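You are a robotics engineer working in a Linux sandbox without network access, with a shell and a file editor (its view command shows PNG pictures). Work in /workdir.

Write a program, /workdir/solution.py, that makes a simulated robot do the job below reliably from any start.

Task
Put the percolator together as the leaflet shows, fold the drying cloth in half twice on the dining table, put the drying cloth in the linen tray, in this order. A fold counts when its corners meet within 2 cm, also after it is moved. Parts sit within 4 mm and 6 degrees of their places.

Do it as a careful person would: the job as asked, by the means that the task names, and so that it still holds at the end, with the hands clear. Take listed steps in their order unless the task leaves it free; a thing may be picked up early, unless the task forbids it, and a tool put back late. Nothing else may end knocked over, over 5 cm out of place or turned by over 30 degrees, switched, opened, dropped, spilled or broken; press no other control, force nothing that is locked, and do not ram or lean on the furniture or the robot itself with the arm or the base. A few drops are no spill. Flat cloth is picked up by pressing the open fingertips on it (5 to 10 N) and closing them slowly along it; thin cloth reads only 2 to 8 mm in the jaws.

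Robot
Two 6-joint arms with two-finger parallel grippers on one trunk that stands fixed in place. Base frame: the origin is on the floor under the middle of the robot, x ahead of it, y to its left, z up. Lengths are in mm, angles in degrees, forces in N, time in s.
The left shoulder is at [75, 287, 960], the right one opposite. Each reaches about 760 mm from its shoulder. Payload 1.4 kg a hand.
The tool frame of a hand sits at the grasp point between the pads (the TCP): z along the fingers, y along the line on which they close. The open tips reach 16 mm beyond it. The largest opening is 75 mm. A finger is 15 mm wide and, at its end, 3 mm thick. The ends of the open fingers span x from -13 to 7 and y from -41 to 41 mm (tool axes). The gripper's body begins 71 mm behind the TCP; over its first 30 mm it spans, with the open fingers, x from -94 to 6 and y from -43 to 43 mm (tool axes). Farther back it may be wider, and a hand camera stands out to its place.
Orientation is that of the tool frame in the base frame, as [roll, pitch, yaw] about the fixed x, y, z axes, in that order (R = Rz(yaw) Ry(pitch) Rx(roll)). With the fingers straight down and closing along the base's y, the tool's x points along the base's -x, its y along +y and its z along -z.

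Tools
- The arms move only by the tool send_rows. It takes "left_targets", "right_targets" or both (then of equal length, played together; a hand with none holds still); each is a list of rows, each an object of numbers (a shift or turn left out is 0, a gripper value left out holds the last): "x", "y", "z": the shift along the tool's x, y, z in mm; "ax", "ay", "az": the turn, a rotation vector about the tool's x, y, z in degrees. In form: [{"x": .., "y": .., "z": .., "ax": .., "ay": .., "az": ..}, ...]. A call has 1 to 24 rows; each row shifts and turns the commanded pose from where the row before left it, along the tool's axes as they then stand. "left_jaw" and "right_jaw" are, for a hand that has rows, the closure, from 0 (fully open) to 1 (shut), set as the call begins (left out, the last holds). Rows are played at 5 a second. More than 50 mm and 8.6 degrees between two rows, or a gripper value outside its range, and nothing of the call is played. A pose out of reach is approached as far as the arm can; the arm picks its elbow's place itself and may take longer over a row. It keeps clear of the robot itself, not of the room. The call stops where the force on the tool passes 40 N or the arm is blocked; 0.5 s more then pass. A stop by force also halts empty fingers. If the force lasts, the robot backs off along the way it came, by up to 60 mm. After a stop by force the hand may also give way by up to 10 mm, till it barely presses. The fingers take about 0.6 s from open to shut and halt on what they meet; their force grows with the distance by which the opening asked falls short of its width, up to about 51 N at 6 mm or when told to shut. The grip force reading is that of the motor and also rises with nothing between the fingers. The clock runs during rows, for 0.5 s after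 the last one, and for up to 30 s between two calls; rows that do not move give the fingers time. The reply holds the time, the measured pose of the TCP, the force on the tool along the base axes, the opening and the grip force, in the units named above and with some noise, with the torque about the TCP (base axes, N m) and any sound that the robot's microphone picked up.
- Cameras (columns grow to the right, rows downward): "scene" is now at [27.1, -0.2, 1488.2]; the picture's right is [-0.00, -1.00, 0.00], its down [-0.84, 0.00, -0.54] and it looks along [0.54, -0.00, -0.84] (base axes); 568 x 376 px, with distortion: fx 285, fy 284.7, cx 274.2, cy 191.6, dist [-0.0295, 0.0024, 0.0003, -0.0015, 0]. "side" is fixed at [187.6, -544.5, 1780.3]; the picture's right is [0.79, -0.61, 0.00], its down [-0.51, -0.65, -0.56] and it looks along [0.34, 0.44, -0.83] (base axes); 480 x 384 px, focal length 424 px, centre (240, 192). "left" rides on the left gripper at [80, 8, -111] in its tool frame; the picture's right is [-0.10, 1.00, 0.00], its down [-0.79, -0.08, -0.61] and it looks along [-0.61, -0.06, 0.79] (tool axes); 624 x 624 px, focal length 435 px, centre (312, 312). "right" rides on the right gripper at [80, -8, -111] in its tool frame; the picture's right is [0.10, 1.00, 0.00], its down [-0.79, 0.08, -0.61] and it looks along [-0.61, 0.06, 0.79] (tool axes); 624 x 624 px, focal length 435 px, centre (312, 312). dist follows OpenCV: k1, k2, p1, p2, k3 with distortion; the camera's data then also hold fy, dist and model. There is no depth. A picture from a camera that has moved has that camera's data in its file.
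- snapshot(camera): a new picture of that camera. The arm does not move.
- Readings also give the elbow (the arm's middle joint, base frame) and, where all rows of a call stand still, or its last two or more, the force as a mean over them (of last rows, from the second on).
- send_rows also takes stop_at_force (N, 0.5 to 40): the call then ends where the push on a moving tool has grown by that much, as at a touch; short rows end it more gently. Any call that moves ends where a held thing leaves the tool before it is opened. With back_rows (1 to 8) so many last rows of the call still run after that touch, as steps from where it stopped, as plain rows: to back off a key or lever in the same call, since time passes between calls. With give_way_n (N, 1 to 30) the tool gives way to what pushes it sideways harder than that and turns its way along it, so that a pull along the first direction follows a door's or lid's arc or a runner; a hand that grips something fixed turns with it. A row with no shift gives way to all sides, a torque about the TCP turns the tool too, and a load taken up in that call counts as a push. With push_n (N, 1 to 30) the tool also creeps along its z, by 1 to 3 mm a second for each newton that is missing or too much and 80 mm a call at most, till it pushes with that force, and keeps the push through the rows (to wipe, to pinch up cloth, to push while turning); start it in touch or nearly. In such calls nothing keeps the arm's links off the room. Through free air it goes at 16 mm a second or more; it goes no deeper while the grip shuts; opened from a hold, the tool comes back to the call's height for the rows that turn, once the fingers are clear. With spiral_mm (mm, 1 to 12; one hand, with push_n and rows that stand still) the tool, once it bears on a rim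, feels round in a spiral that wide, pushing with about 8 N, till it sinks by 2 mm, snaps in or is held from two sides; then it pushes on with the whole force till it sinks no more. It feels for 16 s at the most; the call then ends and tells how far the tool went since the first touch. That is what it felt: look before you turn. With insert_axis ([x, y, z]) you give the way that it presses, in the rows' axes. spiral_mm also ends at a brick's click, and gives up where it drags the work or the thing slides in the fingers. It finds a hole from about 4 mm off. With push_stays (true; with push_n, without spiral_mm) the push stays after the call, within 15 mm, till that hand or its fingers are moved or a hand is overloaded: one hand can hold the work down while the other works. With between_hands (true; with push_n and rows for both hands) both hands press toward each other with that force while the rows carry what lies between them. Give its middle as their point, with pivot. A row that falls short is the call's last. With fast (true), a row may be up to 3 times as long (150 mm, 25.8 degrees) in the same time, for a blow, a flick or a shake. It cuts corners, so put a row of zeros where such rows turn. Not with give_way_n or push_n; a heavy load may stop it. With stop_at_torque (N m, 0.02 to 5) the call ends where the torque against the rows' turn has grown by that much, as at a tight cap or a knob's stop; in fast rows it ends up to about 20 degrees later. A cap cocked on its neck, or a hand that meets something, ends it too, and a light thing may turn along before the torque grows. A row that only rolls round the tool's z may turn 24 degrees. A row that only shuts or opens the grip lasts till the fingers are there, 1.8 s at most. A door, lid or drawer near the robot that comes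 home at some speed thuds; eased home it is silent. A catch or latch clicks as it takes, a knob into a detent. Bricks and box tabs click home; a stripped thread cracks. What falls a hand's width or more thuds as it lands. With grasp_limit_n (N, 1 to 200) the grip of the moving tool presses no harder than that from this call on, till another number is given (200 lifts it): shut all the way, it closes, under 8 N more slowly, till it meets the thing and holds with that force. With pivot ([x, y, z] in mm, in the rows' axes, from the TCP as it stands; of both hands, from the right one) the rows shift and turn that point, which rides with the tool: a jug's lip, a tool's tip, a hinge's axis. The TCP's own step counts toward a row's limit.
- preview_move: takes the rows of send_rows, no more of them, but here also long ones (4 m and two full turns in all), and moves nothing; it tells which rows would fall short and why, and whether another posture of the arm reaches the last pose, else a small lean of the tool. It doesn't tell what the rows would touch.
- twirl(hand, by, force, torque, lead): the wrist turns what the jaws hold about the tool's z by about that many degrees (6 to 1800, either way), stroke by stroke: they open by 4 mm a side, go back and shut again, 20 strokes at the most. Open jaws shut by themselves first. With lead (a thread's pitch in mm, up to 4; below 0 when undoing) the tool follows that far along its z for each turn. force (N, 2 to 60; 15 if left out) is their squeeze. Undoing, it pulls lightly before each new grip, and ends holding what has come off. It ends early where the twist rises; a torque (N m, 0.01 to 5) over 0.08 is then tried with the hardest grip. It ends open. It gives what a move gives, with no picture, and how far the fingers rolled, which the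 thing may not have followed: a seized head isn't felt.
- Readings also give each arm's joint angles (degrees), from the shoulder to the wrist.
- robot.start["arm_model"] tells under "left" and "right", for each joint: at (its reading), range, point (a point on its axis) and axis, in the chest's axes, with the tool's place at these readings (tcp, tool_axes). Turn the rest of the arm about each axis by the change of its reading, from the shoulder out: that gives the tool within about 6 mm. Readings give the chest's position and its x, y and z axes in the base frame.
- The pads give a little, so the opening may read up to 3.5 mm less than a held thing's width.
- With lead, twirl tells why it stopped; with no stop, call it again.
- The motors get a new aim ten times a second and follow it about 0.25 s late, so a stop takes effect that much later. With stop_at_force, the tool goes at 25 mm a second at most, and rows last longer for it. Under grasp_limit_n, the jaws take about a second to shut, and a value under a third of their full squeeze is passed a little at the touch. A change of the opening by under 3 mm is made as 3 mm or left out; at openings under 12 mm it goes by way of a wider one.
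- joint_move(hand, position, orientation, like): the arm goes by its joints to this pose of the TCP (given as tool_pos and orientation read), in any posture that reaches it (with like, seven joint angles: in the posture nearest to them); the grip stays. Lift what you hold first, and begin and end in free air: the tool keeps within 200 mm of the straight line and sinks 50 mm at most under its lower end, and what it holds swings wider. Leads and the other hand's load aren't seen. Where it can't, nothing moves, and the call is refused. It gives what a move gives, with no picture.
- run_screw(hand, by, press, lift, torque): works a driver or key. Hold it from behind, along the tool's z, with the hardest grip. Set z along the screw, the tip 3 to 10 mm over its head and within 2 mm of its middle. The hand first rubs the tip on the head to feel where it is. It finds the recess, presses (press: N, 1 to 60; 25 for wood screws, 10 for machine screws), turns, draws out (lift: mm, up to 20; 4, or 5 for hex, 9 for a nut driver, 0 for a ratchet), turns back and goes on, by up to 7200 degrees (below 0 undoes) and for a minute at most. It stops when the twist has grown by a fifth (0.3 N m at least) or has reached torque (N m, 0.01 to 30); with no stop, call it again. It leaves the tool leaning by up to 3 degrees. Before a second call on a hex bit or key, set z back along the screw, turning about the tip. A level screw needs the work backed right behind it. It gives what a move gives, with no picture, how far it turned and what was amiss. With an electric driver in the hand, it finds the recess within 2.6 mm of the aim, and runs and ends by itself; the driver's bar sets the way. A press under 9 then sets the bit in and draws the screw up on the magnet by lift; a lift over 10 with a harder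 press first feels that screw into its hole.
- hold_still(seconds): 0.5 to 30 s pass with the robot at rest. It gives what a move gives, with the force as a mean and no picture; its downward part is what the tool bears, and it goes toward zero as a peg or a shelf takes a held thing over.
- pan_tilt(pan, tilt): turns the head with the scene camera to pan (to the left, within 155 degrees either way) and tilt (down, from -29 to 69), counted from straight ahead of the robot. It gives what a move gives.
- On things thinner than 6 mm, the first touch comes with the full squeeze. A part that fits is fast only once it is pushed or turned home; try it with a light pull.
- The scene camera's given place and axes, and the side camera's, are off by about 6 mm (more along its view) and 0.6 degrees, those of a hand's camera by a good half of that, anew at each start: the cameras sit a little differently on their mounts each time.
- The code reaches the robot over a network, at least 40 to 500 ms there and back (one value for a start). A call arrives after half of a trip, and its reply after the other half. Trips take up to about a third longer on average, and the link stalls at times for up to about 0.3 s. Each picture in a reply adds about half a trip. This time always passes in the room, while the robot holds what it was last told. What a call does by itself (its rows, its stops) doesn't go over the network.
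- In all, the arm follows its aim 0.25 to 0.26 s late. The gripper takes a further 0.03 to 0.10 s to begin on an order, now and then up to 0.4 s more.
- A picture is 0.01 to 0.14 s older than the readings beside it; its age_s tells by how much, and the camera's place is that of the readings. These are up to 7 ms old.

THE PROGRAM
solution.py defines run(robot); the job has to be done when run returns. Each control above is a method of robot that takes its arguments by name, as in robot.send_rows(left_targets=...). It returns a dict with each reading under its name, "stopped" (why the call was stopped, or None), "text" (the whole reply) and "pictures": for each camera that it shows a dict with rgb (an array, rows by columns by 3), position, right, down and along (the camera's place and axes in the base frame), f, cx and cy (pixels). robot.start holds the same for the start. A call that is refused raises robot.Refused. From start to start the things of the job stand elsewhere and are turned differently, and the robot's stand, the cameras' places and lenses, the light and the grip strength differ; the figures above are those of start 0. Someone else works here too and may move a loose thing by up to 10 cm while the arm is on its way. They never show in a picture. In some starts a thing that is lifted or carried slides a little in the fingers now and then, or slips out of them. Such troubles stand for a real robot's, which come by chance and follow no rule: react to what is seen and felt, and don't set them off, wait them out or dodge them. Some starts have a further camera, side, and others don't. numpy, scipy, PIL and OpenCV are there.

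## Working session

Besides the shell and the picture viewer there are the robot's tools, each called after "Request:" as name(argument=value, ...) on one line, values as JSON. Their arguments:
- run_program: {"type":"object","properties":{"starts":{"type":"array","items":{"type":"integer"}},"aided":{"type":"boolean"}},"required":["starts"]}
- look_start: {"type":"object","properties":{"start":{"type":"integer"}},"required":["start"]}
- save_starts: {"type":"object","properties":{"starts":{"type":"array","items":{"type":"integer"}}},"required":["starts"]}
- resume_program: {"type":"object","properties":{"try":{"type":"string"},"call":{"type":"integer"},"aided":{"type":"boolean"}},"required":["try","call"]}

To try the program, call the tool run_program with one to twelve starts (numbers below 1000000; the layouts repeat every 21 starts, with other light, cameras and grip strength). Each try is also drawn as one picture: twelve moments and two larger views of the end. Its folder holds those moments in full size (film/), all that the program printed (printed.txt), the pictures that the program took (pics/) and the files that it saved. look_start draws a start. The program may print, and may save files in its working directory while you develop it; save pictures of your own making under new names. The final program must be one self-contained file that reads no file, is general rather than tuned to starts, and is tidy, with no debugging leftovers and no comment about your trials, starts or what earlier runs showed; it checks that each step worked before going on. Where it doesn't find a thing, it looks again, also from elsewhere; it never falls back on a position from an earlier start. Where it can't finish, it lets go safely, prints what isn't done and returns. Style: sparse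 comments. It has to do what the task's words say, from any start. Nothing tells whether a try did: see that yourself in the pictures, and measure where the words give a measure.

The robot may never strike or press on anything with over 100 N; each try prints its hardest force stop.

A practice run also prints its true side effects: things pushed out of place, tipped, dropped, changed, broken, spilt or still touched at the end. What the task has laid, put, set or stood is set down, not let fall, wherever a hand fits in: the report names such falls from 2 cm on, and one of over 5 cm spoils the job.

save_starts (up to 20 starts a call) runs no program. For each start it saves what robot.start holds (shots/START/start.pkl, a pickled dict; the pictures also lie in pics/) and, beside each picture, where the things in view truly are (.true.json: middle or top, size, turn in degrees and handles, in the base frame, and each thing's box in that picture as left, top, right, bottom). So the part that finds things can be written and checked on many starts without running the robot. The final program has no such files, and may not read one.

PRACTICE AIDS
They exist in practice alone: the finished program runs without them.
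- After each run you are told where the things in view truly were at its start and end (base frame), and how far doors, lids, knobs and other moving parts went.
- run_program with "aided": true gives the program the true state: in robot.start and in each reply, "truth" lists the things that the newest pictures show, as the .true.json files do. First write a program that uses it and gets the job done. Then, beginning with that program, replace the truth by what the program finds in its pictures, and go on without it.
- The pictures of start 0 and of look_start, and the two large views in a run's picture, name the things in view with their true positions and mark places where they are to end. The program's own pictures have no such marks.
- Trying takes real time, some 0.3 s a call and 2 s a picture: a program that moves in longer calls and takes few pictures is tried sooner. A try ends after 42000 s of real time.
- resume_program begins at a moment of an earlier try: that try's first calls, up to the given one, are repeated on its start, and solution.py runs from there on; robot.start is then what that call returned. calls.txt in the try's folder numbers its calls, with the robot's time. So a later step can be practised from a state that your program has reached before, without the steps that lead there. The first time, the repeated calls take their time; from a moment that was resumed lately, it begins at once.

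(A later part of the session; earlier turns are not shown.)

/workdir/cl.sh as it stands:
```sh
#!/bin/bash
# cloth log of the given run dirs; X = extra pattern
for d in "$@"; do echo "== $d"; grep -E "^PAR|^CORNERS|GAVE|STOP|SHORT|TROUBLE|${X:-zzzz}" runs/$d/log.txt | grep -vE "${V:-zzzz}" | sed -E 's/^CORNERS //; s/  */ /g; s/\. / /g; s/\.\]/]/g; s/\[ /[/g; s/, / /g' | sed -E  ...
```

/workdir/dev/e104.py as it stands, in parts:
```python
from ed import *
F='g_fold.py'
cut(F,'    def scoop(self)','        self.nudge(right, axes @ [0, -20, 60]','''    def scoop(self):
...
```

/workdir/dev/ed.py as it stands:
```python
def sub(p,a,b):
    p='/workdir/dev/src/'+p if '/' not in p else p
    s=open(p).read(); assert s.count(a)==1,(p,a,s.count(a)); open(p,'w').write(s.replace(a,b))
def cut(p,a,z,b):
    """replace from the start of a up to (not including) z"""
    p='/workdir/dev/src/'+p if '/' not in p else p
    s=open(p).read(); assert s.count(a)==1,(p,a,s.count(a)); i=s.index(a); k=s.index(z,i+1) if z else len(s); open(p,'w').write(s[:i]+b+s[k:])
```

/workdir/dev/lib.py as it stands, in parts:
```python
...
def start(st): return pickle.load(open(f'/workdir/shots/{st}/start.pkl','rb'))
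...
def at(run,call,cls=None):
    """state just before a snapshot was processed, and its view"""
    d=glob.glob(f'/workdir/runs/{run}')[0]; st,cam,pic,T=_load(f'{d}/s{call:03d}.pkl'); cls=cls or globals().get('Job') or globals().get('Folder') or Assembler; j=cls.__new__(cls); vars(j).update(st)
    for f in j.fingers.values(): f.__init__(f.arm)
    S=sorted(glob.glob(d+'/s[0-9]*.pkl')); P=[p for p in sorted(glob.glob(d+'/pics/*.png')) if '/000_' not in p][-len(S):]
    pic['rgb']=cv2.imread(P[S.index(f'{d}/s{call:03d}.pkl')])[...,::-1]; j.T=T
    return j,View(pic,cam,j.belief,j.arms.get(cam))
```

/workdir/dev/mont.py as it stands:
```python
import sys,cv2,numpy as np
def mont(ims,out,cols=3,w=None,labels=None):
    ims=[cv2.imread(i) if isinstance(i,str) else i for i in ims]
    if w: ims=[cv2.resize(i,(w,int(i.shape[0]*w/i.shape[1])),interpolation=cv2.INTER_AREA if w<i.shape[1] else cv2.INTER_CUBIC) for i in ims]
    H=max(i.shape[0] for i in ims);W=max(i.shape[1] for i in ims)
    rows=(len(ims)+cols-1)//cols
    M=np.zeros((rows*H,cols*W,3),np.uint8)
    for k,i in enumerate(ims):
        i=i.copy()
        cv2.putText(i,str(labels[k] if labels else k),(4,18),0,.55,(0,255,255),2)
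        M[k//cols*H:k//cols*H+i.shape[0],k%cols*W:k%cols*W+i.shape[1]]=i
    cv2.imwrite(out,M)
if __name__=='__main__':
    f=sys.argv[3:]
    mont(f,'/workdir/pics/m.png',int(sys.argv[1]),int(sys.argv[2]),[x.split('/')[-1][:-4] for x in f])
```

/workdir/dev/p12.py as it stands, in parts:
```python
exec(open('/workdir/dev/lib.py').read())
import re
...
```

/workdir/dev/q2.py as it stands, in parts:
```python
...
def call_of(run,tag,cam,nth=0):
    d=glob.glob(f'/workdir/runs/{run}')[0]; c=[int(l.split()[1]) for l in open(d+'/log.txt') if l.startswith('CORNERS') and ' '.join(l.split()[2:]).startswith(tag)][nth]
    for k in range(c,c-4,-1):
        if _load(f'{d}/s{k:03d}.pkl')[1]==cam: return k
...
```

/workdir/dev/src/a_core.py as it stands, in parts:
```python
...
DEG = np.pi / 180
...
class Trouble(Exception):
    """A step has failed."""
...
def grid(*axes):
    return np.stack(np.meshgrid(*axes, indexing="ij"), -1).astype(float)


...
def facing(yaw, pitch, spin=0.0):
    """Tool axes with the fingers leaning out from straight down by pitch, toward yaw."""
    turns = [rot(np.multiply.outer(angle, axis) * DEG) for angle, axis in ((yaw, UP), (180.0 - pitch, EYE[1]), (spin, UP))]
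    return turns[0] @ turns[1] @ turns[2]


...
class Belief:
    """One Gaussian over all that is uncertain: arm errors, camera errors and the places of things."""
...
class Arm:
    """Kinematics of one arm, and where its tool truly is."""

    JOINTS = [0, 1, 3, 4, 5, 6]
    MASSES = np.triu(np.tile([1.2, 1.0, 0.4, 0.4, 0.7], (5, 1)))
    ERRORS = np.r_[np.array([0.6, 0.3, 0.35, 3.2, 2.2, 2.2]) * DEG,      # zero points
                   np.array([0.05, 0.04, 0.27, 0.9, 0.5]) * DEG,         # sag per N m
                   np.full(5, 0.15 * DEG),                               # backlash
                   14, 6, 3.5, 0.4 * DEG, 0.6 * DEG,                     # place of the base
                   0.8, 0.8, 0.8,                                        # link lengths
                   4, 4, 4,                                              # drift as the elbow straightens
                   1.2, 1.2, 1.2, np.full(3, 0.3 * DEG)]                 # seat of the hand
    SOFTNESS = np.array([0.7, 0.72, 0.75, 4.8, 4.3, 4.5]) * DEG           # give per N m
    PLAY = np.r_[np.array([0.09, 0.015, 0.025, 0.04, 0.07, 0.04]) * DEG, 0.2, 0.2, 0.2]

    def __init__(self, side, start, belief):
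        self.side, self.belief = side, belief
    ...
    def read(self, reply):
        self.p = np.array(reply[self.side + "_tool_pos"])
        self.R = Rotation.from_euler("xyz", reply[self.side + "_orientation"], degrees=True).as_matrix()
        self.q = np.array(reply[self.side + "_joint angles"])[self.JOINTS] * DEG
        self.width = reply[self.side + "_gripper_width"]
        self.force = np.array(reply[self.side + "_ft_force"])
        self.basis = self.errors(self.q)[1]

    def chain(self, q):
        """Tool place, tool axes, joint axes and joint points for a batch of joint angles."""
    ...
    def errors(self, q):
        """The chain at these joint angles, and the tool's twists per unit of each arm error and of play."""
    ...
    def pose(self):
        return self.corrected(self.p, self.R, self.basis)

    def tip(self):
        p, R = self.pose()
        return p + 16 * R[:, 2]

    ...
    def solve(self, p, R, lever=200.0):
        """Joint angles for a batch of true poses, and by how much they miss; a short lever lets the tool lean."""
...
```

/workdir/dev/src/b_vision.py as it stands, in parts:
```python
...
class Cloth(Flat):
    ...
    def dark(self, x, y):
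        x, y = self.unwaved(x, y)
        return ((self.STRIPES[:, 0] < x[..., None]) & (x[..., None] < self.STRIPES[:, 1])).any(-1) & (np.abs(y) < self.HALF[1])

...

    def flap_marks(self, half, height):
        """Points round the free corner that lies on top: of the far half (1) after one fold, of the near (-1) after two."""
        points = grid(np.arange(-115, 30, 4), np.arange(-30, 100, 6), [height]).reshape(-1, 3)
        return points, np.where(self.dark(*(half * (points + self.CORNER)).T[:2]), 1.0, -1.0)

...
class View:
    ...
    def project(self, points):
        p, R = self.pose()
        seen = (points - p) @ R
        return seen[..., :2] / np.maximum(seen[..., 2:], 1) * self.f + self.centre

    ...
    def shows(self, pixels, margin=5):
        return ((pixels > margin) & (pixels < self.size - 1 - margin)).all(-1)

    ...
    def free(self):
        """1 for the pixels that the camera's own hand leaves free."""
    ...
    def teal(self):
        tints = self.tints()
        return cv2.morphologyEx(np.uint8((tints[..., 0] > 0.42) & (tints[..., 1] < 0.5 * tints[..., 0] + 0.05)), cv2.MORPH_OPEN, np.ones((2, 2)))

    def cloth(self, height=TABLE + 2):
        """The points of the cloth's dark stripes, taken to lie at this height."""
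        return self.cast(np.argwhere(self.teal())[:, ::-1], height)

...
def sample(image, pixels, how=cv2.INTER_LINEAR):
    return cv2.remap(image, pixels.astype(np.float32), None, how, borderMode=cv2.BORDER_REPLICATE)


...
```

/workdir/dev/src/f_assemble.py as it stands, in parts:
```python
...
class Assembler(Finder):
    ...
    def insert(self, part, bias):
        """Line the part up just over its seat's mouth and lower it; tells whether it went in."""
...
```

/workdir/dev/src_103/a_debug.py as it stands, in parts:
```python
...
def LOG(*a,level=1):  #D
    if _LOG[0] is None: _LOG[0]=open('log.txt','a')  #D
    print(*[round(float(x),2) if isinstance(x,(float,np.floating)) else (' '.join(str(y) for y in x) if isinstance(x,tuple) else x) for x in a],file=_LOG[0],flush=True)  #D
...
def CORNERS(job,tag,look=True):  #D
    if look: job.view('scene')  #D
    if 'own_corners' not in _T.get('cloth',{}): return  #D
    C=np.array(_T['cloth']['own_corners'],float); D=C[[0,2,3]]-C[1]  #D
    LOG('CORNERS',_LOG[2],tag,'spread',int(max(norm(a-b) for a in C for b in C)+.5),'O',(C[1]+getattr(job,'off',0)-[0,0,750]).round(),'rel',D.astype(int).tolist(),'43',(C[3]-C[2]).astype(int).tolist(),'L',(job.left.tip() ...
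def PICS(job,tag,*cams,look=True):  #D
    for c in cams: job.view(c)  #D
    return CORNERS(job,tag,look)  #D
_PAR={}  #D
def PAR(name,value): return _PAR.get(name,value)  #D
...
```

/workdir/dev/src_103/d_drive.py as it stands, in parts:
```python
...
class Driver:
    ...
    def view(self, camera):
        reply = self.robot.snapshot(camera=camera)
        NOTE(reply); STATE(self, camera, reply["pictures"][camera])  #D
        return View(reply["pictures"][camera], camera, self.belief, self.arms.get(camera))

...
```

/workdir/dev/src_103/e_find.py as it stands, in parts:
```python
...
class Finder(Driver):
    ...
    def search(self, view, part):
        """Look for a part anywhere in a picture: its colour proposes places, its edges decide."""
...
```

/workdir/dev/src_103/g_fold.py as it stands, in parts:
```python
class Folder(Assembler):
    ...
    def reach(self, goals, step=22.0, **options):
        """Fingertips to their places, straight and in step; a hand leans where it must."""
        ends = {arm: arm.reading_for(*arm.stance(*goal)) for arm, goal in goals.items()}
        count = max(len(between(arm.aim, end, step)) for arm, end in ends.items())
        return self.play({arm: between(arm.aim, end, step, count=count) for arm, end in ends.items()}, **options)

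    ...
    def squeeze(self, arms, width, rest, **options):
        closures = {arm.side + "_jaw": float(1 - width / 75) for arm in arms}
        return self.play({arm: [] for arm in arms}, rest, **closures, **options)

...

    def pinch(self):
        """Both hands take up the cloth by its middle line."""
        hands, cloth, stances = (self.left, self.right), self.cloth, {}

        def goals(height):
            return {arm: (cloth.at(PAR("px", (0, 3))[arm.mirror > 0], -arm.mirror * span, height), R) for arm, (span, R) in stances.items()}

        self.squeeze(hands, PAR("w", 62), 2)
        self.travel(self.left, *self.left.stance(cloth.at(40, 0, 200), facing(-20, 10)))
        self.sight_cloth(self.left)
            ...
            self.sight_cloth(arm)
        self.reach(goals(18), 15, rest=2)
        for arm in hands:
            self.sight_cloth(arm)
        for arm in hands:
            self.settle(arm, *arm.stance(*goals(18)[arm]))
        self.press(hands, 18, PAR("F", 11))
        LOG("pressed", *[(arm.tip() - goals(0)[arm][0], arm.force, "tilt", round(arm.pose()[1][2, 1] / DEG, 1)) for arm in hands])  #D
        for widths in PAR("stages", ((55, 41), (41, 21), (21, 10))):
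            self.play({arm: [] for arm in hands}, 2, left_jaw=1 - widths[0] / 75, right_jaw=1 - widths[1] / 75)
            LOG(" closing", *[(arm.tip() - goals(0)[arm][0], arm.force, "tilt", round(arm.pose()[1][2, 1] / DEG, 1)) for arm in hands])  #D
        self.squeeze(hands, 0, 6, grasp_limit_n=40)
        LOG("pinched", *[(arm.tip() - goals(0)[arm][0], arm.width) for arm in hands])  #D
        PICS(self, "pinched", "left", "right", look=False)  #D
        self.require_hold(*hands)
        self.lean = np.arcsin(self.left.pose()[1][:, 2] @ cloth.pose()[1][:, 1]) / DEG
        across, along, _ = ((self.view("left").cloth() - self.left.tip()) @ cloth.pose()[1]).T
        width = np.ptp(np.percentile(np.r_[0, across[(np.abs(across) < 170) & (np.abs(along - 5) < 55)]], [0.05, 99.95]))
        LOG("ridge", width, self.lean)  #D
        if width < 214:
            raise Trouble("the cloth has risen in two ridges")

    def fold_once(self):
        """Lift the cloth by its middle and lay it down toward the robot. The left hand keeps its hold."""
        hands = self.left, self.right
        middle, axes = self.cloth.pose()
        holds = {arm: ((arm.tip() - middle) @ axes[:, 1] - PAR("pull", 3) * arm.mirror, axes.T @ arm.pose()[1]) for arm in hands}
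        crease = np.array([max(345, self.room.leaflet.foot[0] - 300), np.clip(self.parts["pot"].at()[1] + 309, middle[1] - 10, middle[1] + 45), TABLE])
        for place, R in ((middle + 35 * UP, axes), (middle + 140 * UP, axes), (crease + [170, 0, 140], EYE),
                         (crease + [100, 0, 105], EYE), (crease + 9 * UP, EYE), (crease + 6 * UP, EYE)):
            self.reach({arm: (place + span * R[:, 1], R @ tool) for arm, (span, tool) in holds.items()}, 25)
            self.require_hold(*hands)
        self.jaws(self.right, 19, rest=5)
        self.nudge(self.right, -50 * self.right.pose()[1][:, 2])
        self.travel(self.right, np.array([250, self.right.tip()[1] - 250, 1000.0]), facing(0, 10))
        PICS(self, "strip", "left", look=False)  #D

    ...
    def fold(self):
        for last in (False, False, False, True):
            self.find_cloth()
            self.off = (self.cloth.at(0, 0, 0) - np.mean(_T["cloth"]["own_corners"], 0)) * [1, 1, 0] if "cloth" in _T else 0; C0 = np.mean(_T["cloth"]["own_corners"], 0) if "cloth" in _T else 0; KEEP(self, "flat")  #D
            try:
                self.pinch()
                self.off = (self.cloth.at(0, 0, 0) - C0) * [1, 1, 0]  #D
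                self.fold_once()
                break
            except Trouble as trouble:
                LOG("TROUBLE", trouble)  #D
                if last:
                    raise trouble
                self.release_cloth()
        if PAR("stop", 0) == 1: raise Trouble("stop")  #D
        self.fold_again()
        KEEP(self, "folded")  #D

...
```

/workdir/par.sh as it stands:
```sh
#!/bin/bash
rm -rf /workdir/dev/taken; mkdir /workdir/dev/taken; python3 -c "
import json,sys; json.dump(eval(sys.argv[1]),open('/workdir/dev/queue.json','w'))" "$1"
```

```bash
cd /workdir/dev && python3 - <<'EOF'
from ed import *
sub('a_core.py','[0.6, 0.3, 0.35, 3.2, 2.2, 2.2]','[0.9, 0.3, 0.35, 4.0, 2.4, 2.2]')
sub('a_core.py','14, 6, 3.5, 0.4','20, 6, 3.5, 0.4')
EOF
python3 - <<'EOF'
import sys; sys.path.insert(0,'/workdir/dev')
from lib import *
np.set_printoptions(precision=2,linewidth=220)
s=start(3); b=Belief()
for side in ('right',):
    a=Arm(side,s,b); C=a.first_doubt; sd=np.sqrt(np.diag(C)); print(sd[:6]/DEG, sd[16:19]); print('corr',C[3,16]/C[3,3]*DEG,C[4,17]/C[4,4]*DEG,C[4,0]/C[4,4])
    for off,R in (([380,0,830],facing(0,5)),([600,-80,830],facing(-10,30)),([380,200,780],facing(90,0)),([380,0,800],facing(80,63))):
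        chain,(B,_)=a.errors(a.solve(a.base*[1,1,0]+np.array(off)*[1,a.mirror,1],R)[0]); M=(B[:,:3]+np.cross(B[:,3:],chain[0])).T; print(off,np.sqrt(np.diag(M@C@M.T)))
EOF
grep -n "error_basis" *.py src/*.py | cut -c1-100 | head
```

```text
[0.7  0.29 0.34 2.12 1.86 2.17] [9.12 4.74 3.07]
corr 3.949710755401585 1.114713239449398 0.20190574539013334
[380, 0, 830] [2.34 2.27 2.12]
[600, -80, 830] [5.32 5.76 7.07]
[380, 200, 780] [4.09 5.73 2.9 ]
[380, 0, 800] [4.92 4.12 4.8 ]
p8.py:13:        arm.q=nominal_q(arm,arm.p,arm.R); arm.basis=arm.error_basis(*arm.chain(arm.q))
q1.py:14:                    q,m=a.solve(*p[k]); a.q=q; a.p,a.R=a.aim=p[k]; a.basis=a.error_basis(*a
```

```bash
cd /workdir/dev && cat q2.py | head -30; cat > q20.py <<'EOF'
import glob,pickle,json,sys,time
for _f in sorted(glob.glob('/workdir/dev/src_103/[a-y]_*.py')): exec(compile(open(_f).read(),_f,'exec'))
src=open('/workdir/dev/lib.py').read(); exec(src[src.index('def at('):])
import re
np.set_printoptions(precision=0)
for d in sorted(glob.glob('/workdir/runs/099_*')+glob.glob('/workdir/runs/10[03]_*')):
    for m in re.finditer(r'CORNERS (\d+) pinched.* rel \[\[(-?\d+).* 43 \[(-?\d+)',open(d+'/log.txt').read()):
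        c=int(m[1]); out=[]
        for k,side in ((c-1,'left'),(c,'right')):
            try: j,v=at(d.split('/')[-1],k)
            except Exception as e: continue
            if v.name!=side: continue
            arm=j.arms[side]; A=j.cloth.pose()[1]; tip=arm.tip()
            offs=grid(np.arange(-140,141,1),np.arange(0,41,4)*-arm.mirror,[0])[...,0,:]; px=v.project(tip*[1,1,0]+[0,0,752]+offs@A.T)
            seen=v.shows(px,2)&(sample(v.free(),px)>0.9); teal=(sample(np.float32(v.teal()),px)>.5)&seen
            x=offs[...,0]; out.append((side,[(int((s*x)[teal].max()),int((s*x)[seen&np.roll(seen,s*3,0)].max())) for s in (-1,1)]))
        print(d[-12:],m[2],m[3],out)
EOF
python3 q20.py
```

```text
# ortho views: q2.py cols size x0 x1 y0 y1 run:call ...   (relative to L tip if x0 starts with 'r')
from lib import *
from lib import _load
import lib; lib.Aided=type('Aided',(Folder,),{})
def ortho(v,x0,x1,y0,y1,z=752,k=2):
    P=grid(np.arange(x1,x0,-1/k),np.arange(y1,y0,-1/k),[z])[:,:,0]; px=v.project(P)
    return np.uint8(sample(v.rgb,px,cv2.INTER_CUBIC)*v.shows(px,0)[...,None])[...,::-1].copy()
def call_of(run,tag,cam,nth=0):
    d=glob.glob(f'/workdir/runs/{run}')[0]; c=[int(l.split()[1]) for l in open(d+'/log.txt') if l.startswith('CORNERS') and ' '.join(l.split()[2:]).startswith(tag)][nth]
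    for k in range(c,c-4,-1):
        if _load(f'{d}/s{k:03d}.pkl')[1]==cam: return k
if __name__=='__main__':
    cols,size,x0,x1,y0,y1=map(int,sys.argv[1:7]); ims=[]; labs=[]
    for a in sys.argv[7:]:
        run,tag,cam,*n=a.split(':'); j,v=at(run,call_of(run,tag,cam,*map(int,n)))
        if x0==x1: ims.append(v.rgb[::-1,::-1,::-1] if v.arm else v.rgb[...,::-1])
        else:
            o=j.left.tip(); ims.append(ortho(v,o[0]+x0,o[0]+x1,o[1]+y0,o[1]+y1))
        labs.append(a[4:])
    mont(ims,'/workdir/pics/m.png',cols,size,labs)
/099_start66 -234 -239 [('left', [(109, 109), (114, 127)]), ('right', [(97, 111), (99, 99)])]
/099_start69 -236 -239 [('left', [(115, 116), (112, 126)]), ('right', [(95, 107), (107, 107)])]
/099_start73 -237 -239 [('left', [(112, 112), (114, 133)]), ('right', [(111, 111), (103, 103)])]
/099_start76 -241 -200 [('left', [(98, 108), (104, 140)]), ('right', [(114, 114), (102, 102)])]
/099_start79 -235 -237 [('left', [(112, 112), (113, 126)]), ('right', [(93, 108), (103, 103)])]
/099_start82 -236 -237 [('left', [(112, 112), (114, 139)]), ('right', [(93, 107), (102, 102)])]
100_start104 -243 -241 [('left', [(117, 118), (117, 139)]), ('right', [(98, 110), (102, 102)])]
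/100_start88 -242 -245 [('left', [(96, 112), (119, 130)]), ('right', [(98, 105), (98, 98)])]
/100_start93 -242 -238 [('left', [(118, 121), (116, 125)]), ('right', [(116, 116), (109, 109)])]
/100_start94 -237 -239 [('left', [(110, 110), (113, 126)]), ('right', [(93, 105), (106, 106)])]
/100_start97 -242 -241 [('left', [(111, 111), (117, 127)]), ('right', [(115, 115), (103, 103)])]
/100_start99 -242 -238 [('left', [(112, 112), (117, 139)]), ('right', [(96, 108), (97, 97)])]
103_start100 -240 -242 [('left', [(113, 113), (117, 137)]), ('right', [(115, 115), (103, 103)])]
103_start101 -236 -239 [('left', [(115, 118), (112, 132)]), ('right', [(93, 108), (103, 103)])]
103_start102 -243 -241 [('left', [(95, 109), (115, 135)]), ('right', [(98, 108), (101, 101)])]
103_start102 -186 -243 [('left', [(93, 109), (112, 132)]), ('right', [(87, 107), (99, 99)])]
103_start103 -243 -238 [('left', [(93, 103), (116, 125)]), ('right', [(98, 109), (100, 100)])]
103_start103 -242 -239 [('left', [(93, 103), (118, 123)]), ('right', [(98, 109), (100, 100)])]
103_start103 -241 -190 [('left', [(96, 98), (96, 136)]), ('right', [(94, 108), (98, 98)])]
103_start118 -220 -237 [('left', [(111, 111), (113, 124)]), ('right', [(98, 113), (96, 101)])]
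103_start120 -241 -240 [('left', [(116, 116), (117, 132)]), ('right', [(95, 107), (103, 103)])]
```

```bash
cd /workdir/dev && cat > q20.py <<'EOF'
import glob,pickle,json,sys,time
for _f in sorted(glob.glob('/workdir/dev/src_103/[a-y]_*.py')): exec(compile(open(_f).read(),_f,'exec'))
src=open('/workdir/dev/lib.py').read(); exec(src[src.index('def at('):])
import re
np.set_printoptions(precision=0)
def flanks(self,view,tip):
    (p,R),lengths=self.pose(),[]
    x0,y0,_=(tip-p)@R; shifts=np.arange(4,66)
    for side in (-1,1):
        points=grid(x0+side*np.arange(22,140,2),y0+np.arange(-30,41,5),[2]).reshape(1,-1,3)
        pixels=view.project(p+points@R.T); seen=view.shows(pixels,2)&(sample(view.free(),pixels)>0.9)
        teal,(x,y,_)=sample(np.float32(view.teal()),pixels)[seen]>.5,points[seen].T
        agree=(self.dark(x+side*shifts[:,None],y+0*shifts[:,None])==teal).mean(1)
        k=(agree-0.0008*np.abs(shifts-20)).argmax(); lengths.append((self.HALF[0]-shifts[k]-side*x0,agree[k]))
    return np.array(lengths).T
for d in sorted(glob.glob('/workdir/runs/099_*')+glob.glob('/workdir/runs/10[03]_*')):
    txt=open(d+'/log.txt').read()
    for m in re.finditer(r'CORNERS (\d+) pinched.* rel \[\[(-?\d+).* 43 \[(-?\d+)',txt):
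        c=int(m[1]); out=[]
        for k,side in ((c,'right'),(c-1,'left')):
            j,v=at(d.split('/')[-1],k); L,a=flanks(j.cloth,v,j.arms[side].tip()); out.append(f'{side[0]} {L} d{L[0]-L[1]:4.0f} {(a*100).round()}')
        s=re.search(r'strip.* rel \[\[(-?\d+).* 43 \[(-?\d+)',txt[m.end():])
        print(d[-12:],m[2],m[3],*out,s and (s[1],s[2]))
EOF
python3 q20.py
```

```text
/099_start66 -234 -239 r [122. 112.] d  10 [97. 94.] l [121. 114.] d   8 [97. 94.] ('-6', '-4')
/099_start69 -236 -239 r [120. 117.] d   2 [95. 97.] l [121. 114.] d   7 [95. 92.] ('-3', '-2')
/099_start73 -237 -239 r [119. 117.] d   3 [96. 94.] l [121. 114.] d   8 [96. 94.] ('-1', '-2')
/099_start76 -241 -200 r [120. 116.] d   3 [96. 91.] l [103. 105.] d  -3 [89. 86.] ('-7', '-8')
/099_start79 -235 -237 r [119. 117.] d   2 [96. 95.] l [121. 114.] d   7 [95. 94.] ('-2', '-7')
/099_start82 -236 -237 r [119. 117.] d   2 [96. 96.] l [121. 115.] d   6 [96. 95.] ('-7', '1')
100_start104 -243 -241 r [123. 121.] d   3 [97. 96.] l [122. 117.] d   4 [97. 93.] ('-1', '-3')
/100_start88 -242 -245 r [124. 120.] d   4 [96. 95.] l [125. 119.] d   6 [97. 95.] ('-2', '0')
/100_start93 -242 -238 r [123. 120.] d   3 [97. 96.] l [122. 117.] d   4 [97. 92.] ('-1', '-5')
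/100_start94 -237 -239 r [118. 116.] d   3 [97. 95.] l [121. 114.] d   7 [96. 94.] ('-2', '-5')
/100_start97 -242 -241 r [124. 119.] d   5 [97. 94.] l [122. 120.] d   3 [98. 92.] ('-2', '-5')
/100_start99 -242 -238 r [122. 119.] d   4 [97. 93.] l [121. 118.] d   4 [97. 94.] ('-3', '0')
103_start100 -240 -242 r [123. 119.] d   5 [97. 95.] l [125. 117.] d   7 [97. 95.] ('-1', '-2')
103_start101 -236 -239 r [119. 116.] d   3 [95. 94.] l [120. 114.] d   6 [95. 92.] ('-4', '-4')
103_start102 -243 -241 r [124. 120.] d   3 [97. 96.] l [124. 115.] d   8 [97. 92.] None
103_start102 -186 -243 r [ 88. 108.] d -20 [88. 94.] l [120. 114.] d   6 [90. 93.] None
103_start103 -243 -238 r [123. 119.] d   3 [97. 96.] l [122. 118.] d   4 [96. 93.] None
103_start103 -242 -239 r [123. 120.] d   4 [96. 95.] l [122. 119.] d   3 [96. 91.] None
103_start103 -241 -190 r [120. 115.] d   5 [96. 90.] l [101.  97.] d   4 [88. 81.] None
103_start118 -220 -237 r [123.  98.] d  25 [97. 83.] l [120. 114.] d   6 [97. 94.] ('15', '-8')
103_start120 -241 -240 r [121. 119.] d   1 [97. 96.] l [123. 116.] d   7 [97. 94.] ('-6', '0')
```

```bash
cd /workdir/dev && python3 - <<'EOF'
from ed import *
sub('b_vision.py','''    def flap_marks(self''','''    def flanks(self, view, tip):
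        """How much cloth lies flat on either side of a pinch, by how far the stripes have been drawn in."""
        (p, R), shifts = self.pose(), np.arange(4, 66)
        middle = (tip - p) @ R * [1, 1, 0]
        for side in (-1, 1):
            points = middle + grid(side * np.arange(22, 140, 2), np.arange(-30, 41, 5), [2]).reshape(1, -1, 3)
            pixels = view.project(p + points @ R.T)
            seen = view.shows(pixels, 2) & (sample(view.free(), pixels) > 0.9)
            x, y = np.broadcast_arrays(points[seen, 0] + side * shifts[:, None], points[seen, 1])
            agreement = (self.dark(x, y) == (sample(np.float32(view.teal()), pixels)[seen] > 0.5)).mean(1)
            yield self.HALF[0] - side * middle[0] - shifts[(agreement - 0.0008 * np.abs(shifts - 20)).argmax()]

    def flap_marks(self''')
sub('g_fold.py','''    def pinch(self):
        """Both hands take up the cloth by its middle line."""''','''    def pinch(self, fussy):
        """Both hands take up the cloth by its middle line."""''')
sub('g_fold.py','((55, 41), (41, 21), (21, 10))','((55, 41), (41, 21), (21, 21))')
cut('g_fold.py','''        PICS(self, "pinched", "left", "right", look=False)  #D''','    def fold_once','''        self.lean = np.arcsin(self.left.pose()[1][:, 2] @ cloth.pose()[1][:, 1]) / DEG
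        flanks = [length for arm in hands for length in cloth.flanks(self.view(arm.side), arm.tip())]
        CORNERS(self, "pinched", False); LOG("flanks", np.array(flanks), self.lean)  #D
        if PAR("redo", 0): _PAR["redo"] -= 1; flanks = [0]  #D
        if fussy and min(flanks) < 109 or not all(1.2 < arm.width < 3.3 for arm in hands):
            for width in (21, 41, 62, 75):
                self.squeeze(hands, width, 2)
            self.reach(goals(25), 15)
            PICS(self, "spread", "left", "right", look=False)  #D
            raise Trouble("the cloth has not risen in one ridge")

''')
sub('g_fold.py','''        for last in (False, False, False, True):
''','''        for left_over in range(4, -1, -1):
''')
sub('g_fold.py','self.pinch()','self.pinch(fussy=left_over > 1)')
sub('g_fold.py','if last:','if not left_over:')
EOF
cd .. && python3 dev/build.py && ./par.sh "{'all':{'fake':1,'redo':1,'stop':1},'*':[{}]}"
```

```text
1988 lines
```

Request:
run_program(starts=[102,103,118], aided=true)

```text
start 102: the program ran to its end; ended at 164 s after 103 calls; force stops 0; side effects: none; picture: runs/104_start102/film.png
truly, at the start (base frame, mm): coffee pot middle [437.0, -325.0, 807.0], turned 0.0 degrees; pump stem middle [499.0, -453.0, 815.0], turned -41.0 degrees; copper spring middle [386.0, -228.0, 760.0], turned 151.0 degrees; coffee filter cup middle [295.0, -472.0, 770.0], turned 66.0 degrees; spreader plate middle [260.0, -292.0, 757.0], turned 141.0 degrees; coffee pot lid middle [645.0, -385.0, 773.0], turned 121.0 degrees; amber knob middle [284.0, -394.0, 765.0], turned 105.0 degrees; drying cloth middle [454.0, -6.0, 751.0], its own corners [[299.0, -206.0, 751.0], [580.0, -217.0, 751.0], [602.0, 185.0, 751.0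], [320.0, 196.0, 751.0]], 100% lying open; dining table top [521.0, -20.0, 750.0], turned -90.0 degrees; linen tray top [509.0, 374.0, 757.0], turned -81.0 degrees
truly, at the end (base frame, mm): coffee pot middle [437.0, -325.0, 807.0], turned 0.0 degrees; pump stem middle [499.0, -453.0, 815.0], turned -41.0 degrees; copper spring middle [386.0, -228.0, 760.0], turned 151.0 degrees; coffee filter cup middle [295.0, -472.0, 770.0], turned 66.0 degrees; spreader plate middle [260.0, -292.0, 757.0], turned 141.0 degrees; coffee pot lid middle [645.0, -385.0, 773.0], turned 121.0 degrees; amber knob middle [284.0, -394.0, 765.0], turned 105.0 degrees; drying cloth middle [440.0, -7.0, 754.0], its own corners [[289.0, -195.0, 751.0], [540.0, -214.0, 751.0], [558.0, 183.0, 751.0], [340.0, 193.0, 751.0]], 87% lying open; dining table top [521.0, -20.0, 750.0], turned -90.0 degrees; linen tray top [509.0, 374.0, 757.0], turned -81.0 degrees; linen tray middle [509.0, 374.0, 765.0], turned -81.0 degrees
Stopped: the cloth was not found lying flat. Not done: fold the cloth twice; put the cloth in the tray.

start 103: the program ran to its end; ended at 223 s after 123 calls; force stops 0; side effects: none; picture: runs/104_start103/film.png
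truly, at the start (base frame, mm): coffee pot middle [526.0, -344.0, 807.0], turned 17.0 degrees; pump stem middle [431.0, -492.0, 815.0], turned 76.0 degrees; copper spring middle [631.0, -187.0, 760.0], turned 167.0 degrees; coffee filter cup middle [322.0, -528.0, 770.0], turned -69.0 degrees; spreader plate middle [339.0, -305.0, 757.0], turned -98.0 degrees; coffee pot lid middle [626.0, -494.0, 773.0], turned -91.0 degrees; amber knob middle [329.0, -422.0, 765.0], turned -71.0 degrees; drying cloth middle [458.0, -64.0, 751.0], its own corners [[320.0, -275.0, 751.0], [601.0, -264.0, 751.0], [590.0, 139.0, 751.0], [309.0, 127.0, 751.0]], 100% lying open; dining table top [571.0, -70.0, 750.0], turned -90.0 degrees; linen tray top [527.0, 277.0, 757.0], turned -95.0 degrees; linen tray middle [527.0, 277.0, 765.0], turned -95.0 degrees
truly, at the end (base frame, mm): coffee pot middle [526.0, -344.0, 807.0], turned 17.0 degrees; pump stem middle [431.0, -492.0, 815.0], turned 76.0 degrees; copper spring middle [631.0, -187.0, 760.0], turned 167.0 degrees; coffee filter cup middle [322.0, -528.0, 770.0], turned -69.0 degrees; spreader plate middle [339.0, -305.0, 757.0], turned -98.0 degrees; coffee pot lid middle [626.0, -494.0, 773.0], turned -91.0 degrees; amber knob middle [329.0, -422.0, 765.0], turned -71.0 degrees; drying cloth middle [462.0, -67.0, 752.0], its own corners [[349.0, -278.0, 751.0], [591.0, -265.0, 751.0], [583.0, 135.0, 751.0], [316.0, 115.0, 751.0]], 94% lying open; dining table top [571.0, -70.0, 750.0], turned -90.0 degrees; linen tray top [527.0, 277.0, 757.0], turned -95.0 degrees
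Stopped: the cloth was not found lying flat. Not done: fold the cloth twice; put the cloth in the tray.

start 118: the program ran to its end; ended at 274 s after 151 calls; force stops 0; side effects: none; picture: runs/104_start118/film.png
truly, at the start (base frame, mm): coffee pot middle [439.0, -365.0, 807.0], turned 0.0 degrees; pump stem middle [422.0, -497.0, 815.0], turned -149.0 degrees; copper spring middle [591.0, -331.0, 760.0], turned -139.0 degrees; coffee filter cup middle [297.0, -524.0, 770.0], turned -81.0 degrees; spreader plate middle [298.0, -348.0, 757.0], turned -81.0 degrees; coffee pot lid middle [688.0, -450.0, 773.0], turned 131.0 degrees; amber knob middle [305.0, -447.0, 765.0], turned 81.0 degrees; drying cloth middle [438.0, -80.0, 751.0], its own corners [[284.0, -280.0, 751.0], [564.0, -290.0, 751.0], [586.0, 112.0, 751.0], [304.0, 122.0, 751.0]], 100% lying open; dining table top [521.0, -70.0, 750.0], turned -90.0 degrees; linen tray top [467.0, 276.0, 757.0], turned -96.0 degrees; linen tray middle [467.0, 276.0, 765.0], turned -96.0 degrees
truly, at the end (base frame, mm): coffee pot middle [439.0, -365.0, 807.0], turned 0.0 degrees; pump stem middle [422.0, -497.0, 815.0], turned -149.0 degrees; copper spring middle [591.0, -331.0, 760.0], turned -139.0 degrees; coffee filter cup middle [297.0, -524.0, 770.0], turned -81.0 degrees; spreader plate middle [298.0, -348.0, 757.0], turned -81.0 degrees; coffee pot lid middle [688.0, -450.0, 773.0], turned 131.0 degrees; amber knob middle [305.0, -447.0, 765.0], turned 81.0 degrees; drying cloth middle [411.0, -78.0, 752.0], its own corners [[271.0, -278.0, 751.0], [532.0, -282.0, 751.0], [524.0, 119.0, 751.0], [288.0, 115.0, 751.0]], 92% lying open; dining table top [521.0,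 -70.0, 750.0], turned -90.0 degrees; linen tray top [467.0, 276.0, 757.0], turned -96.0 degrees
Stopped: the cloth is not where it was. Not done: fold the cloth twice; put the cloth in the tray.
```

```bash
cd /workdir/dev && X="^flanks|^cloth |^  cloth" ./cl.sh 104_start102 104_start103 104_start118 2>&1 | head -150
```

```text
bash: line 811: ./cl.sh: No such file or directory
```

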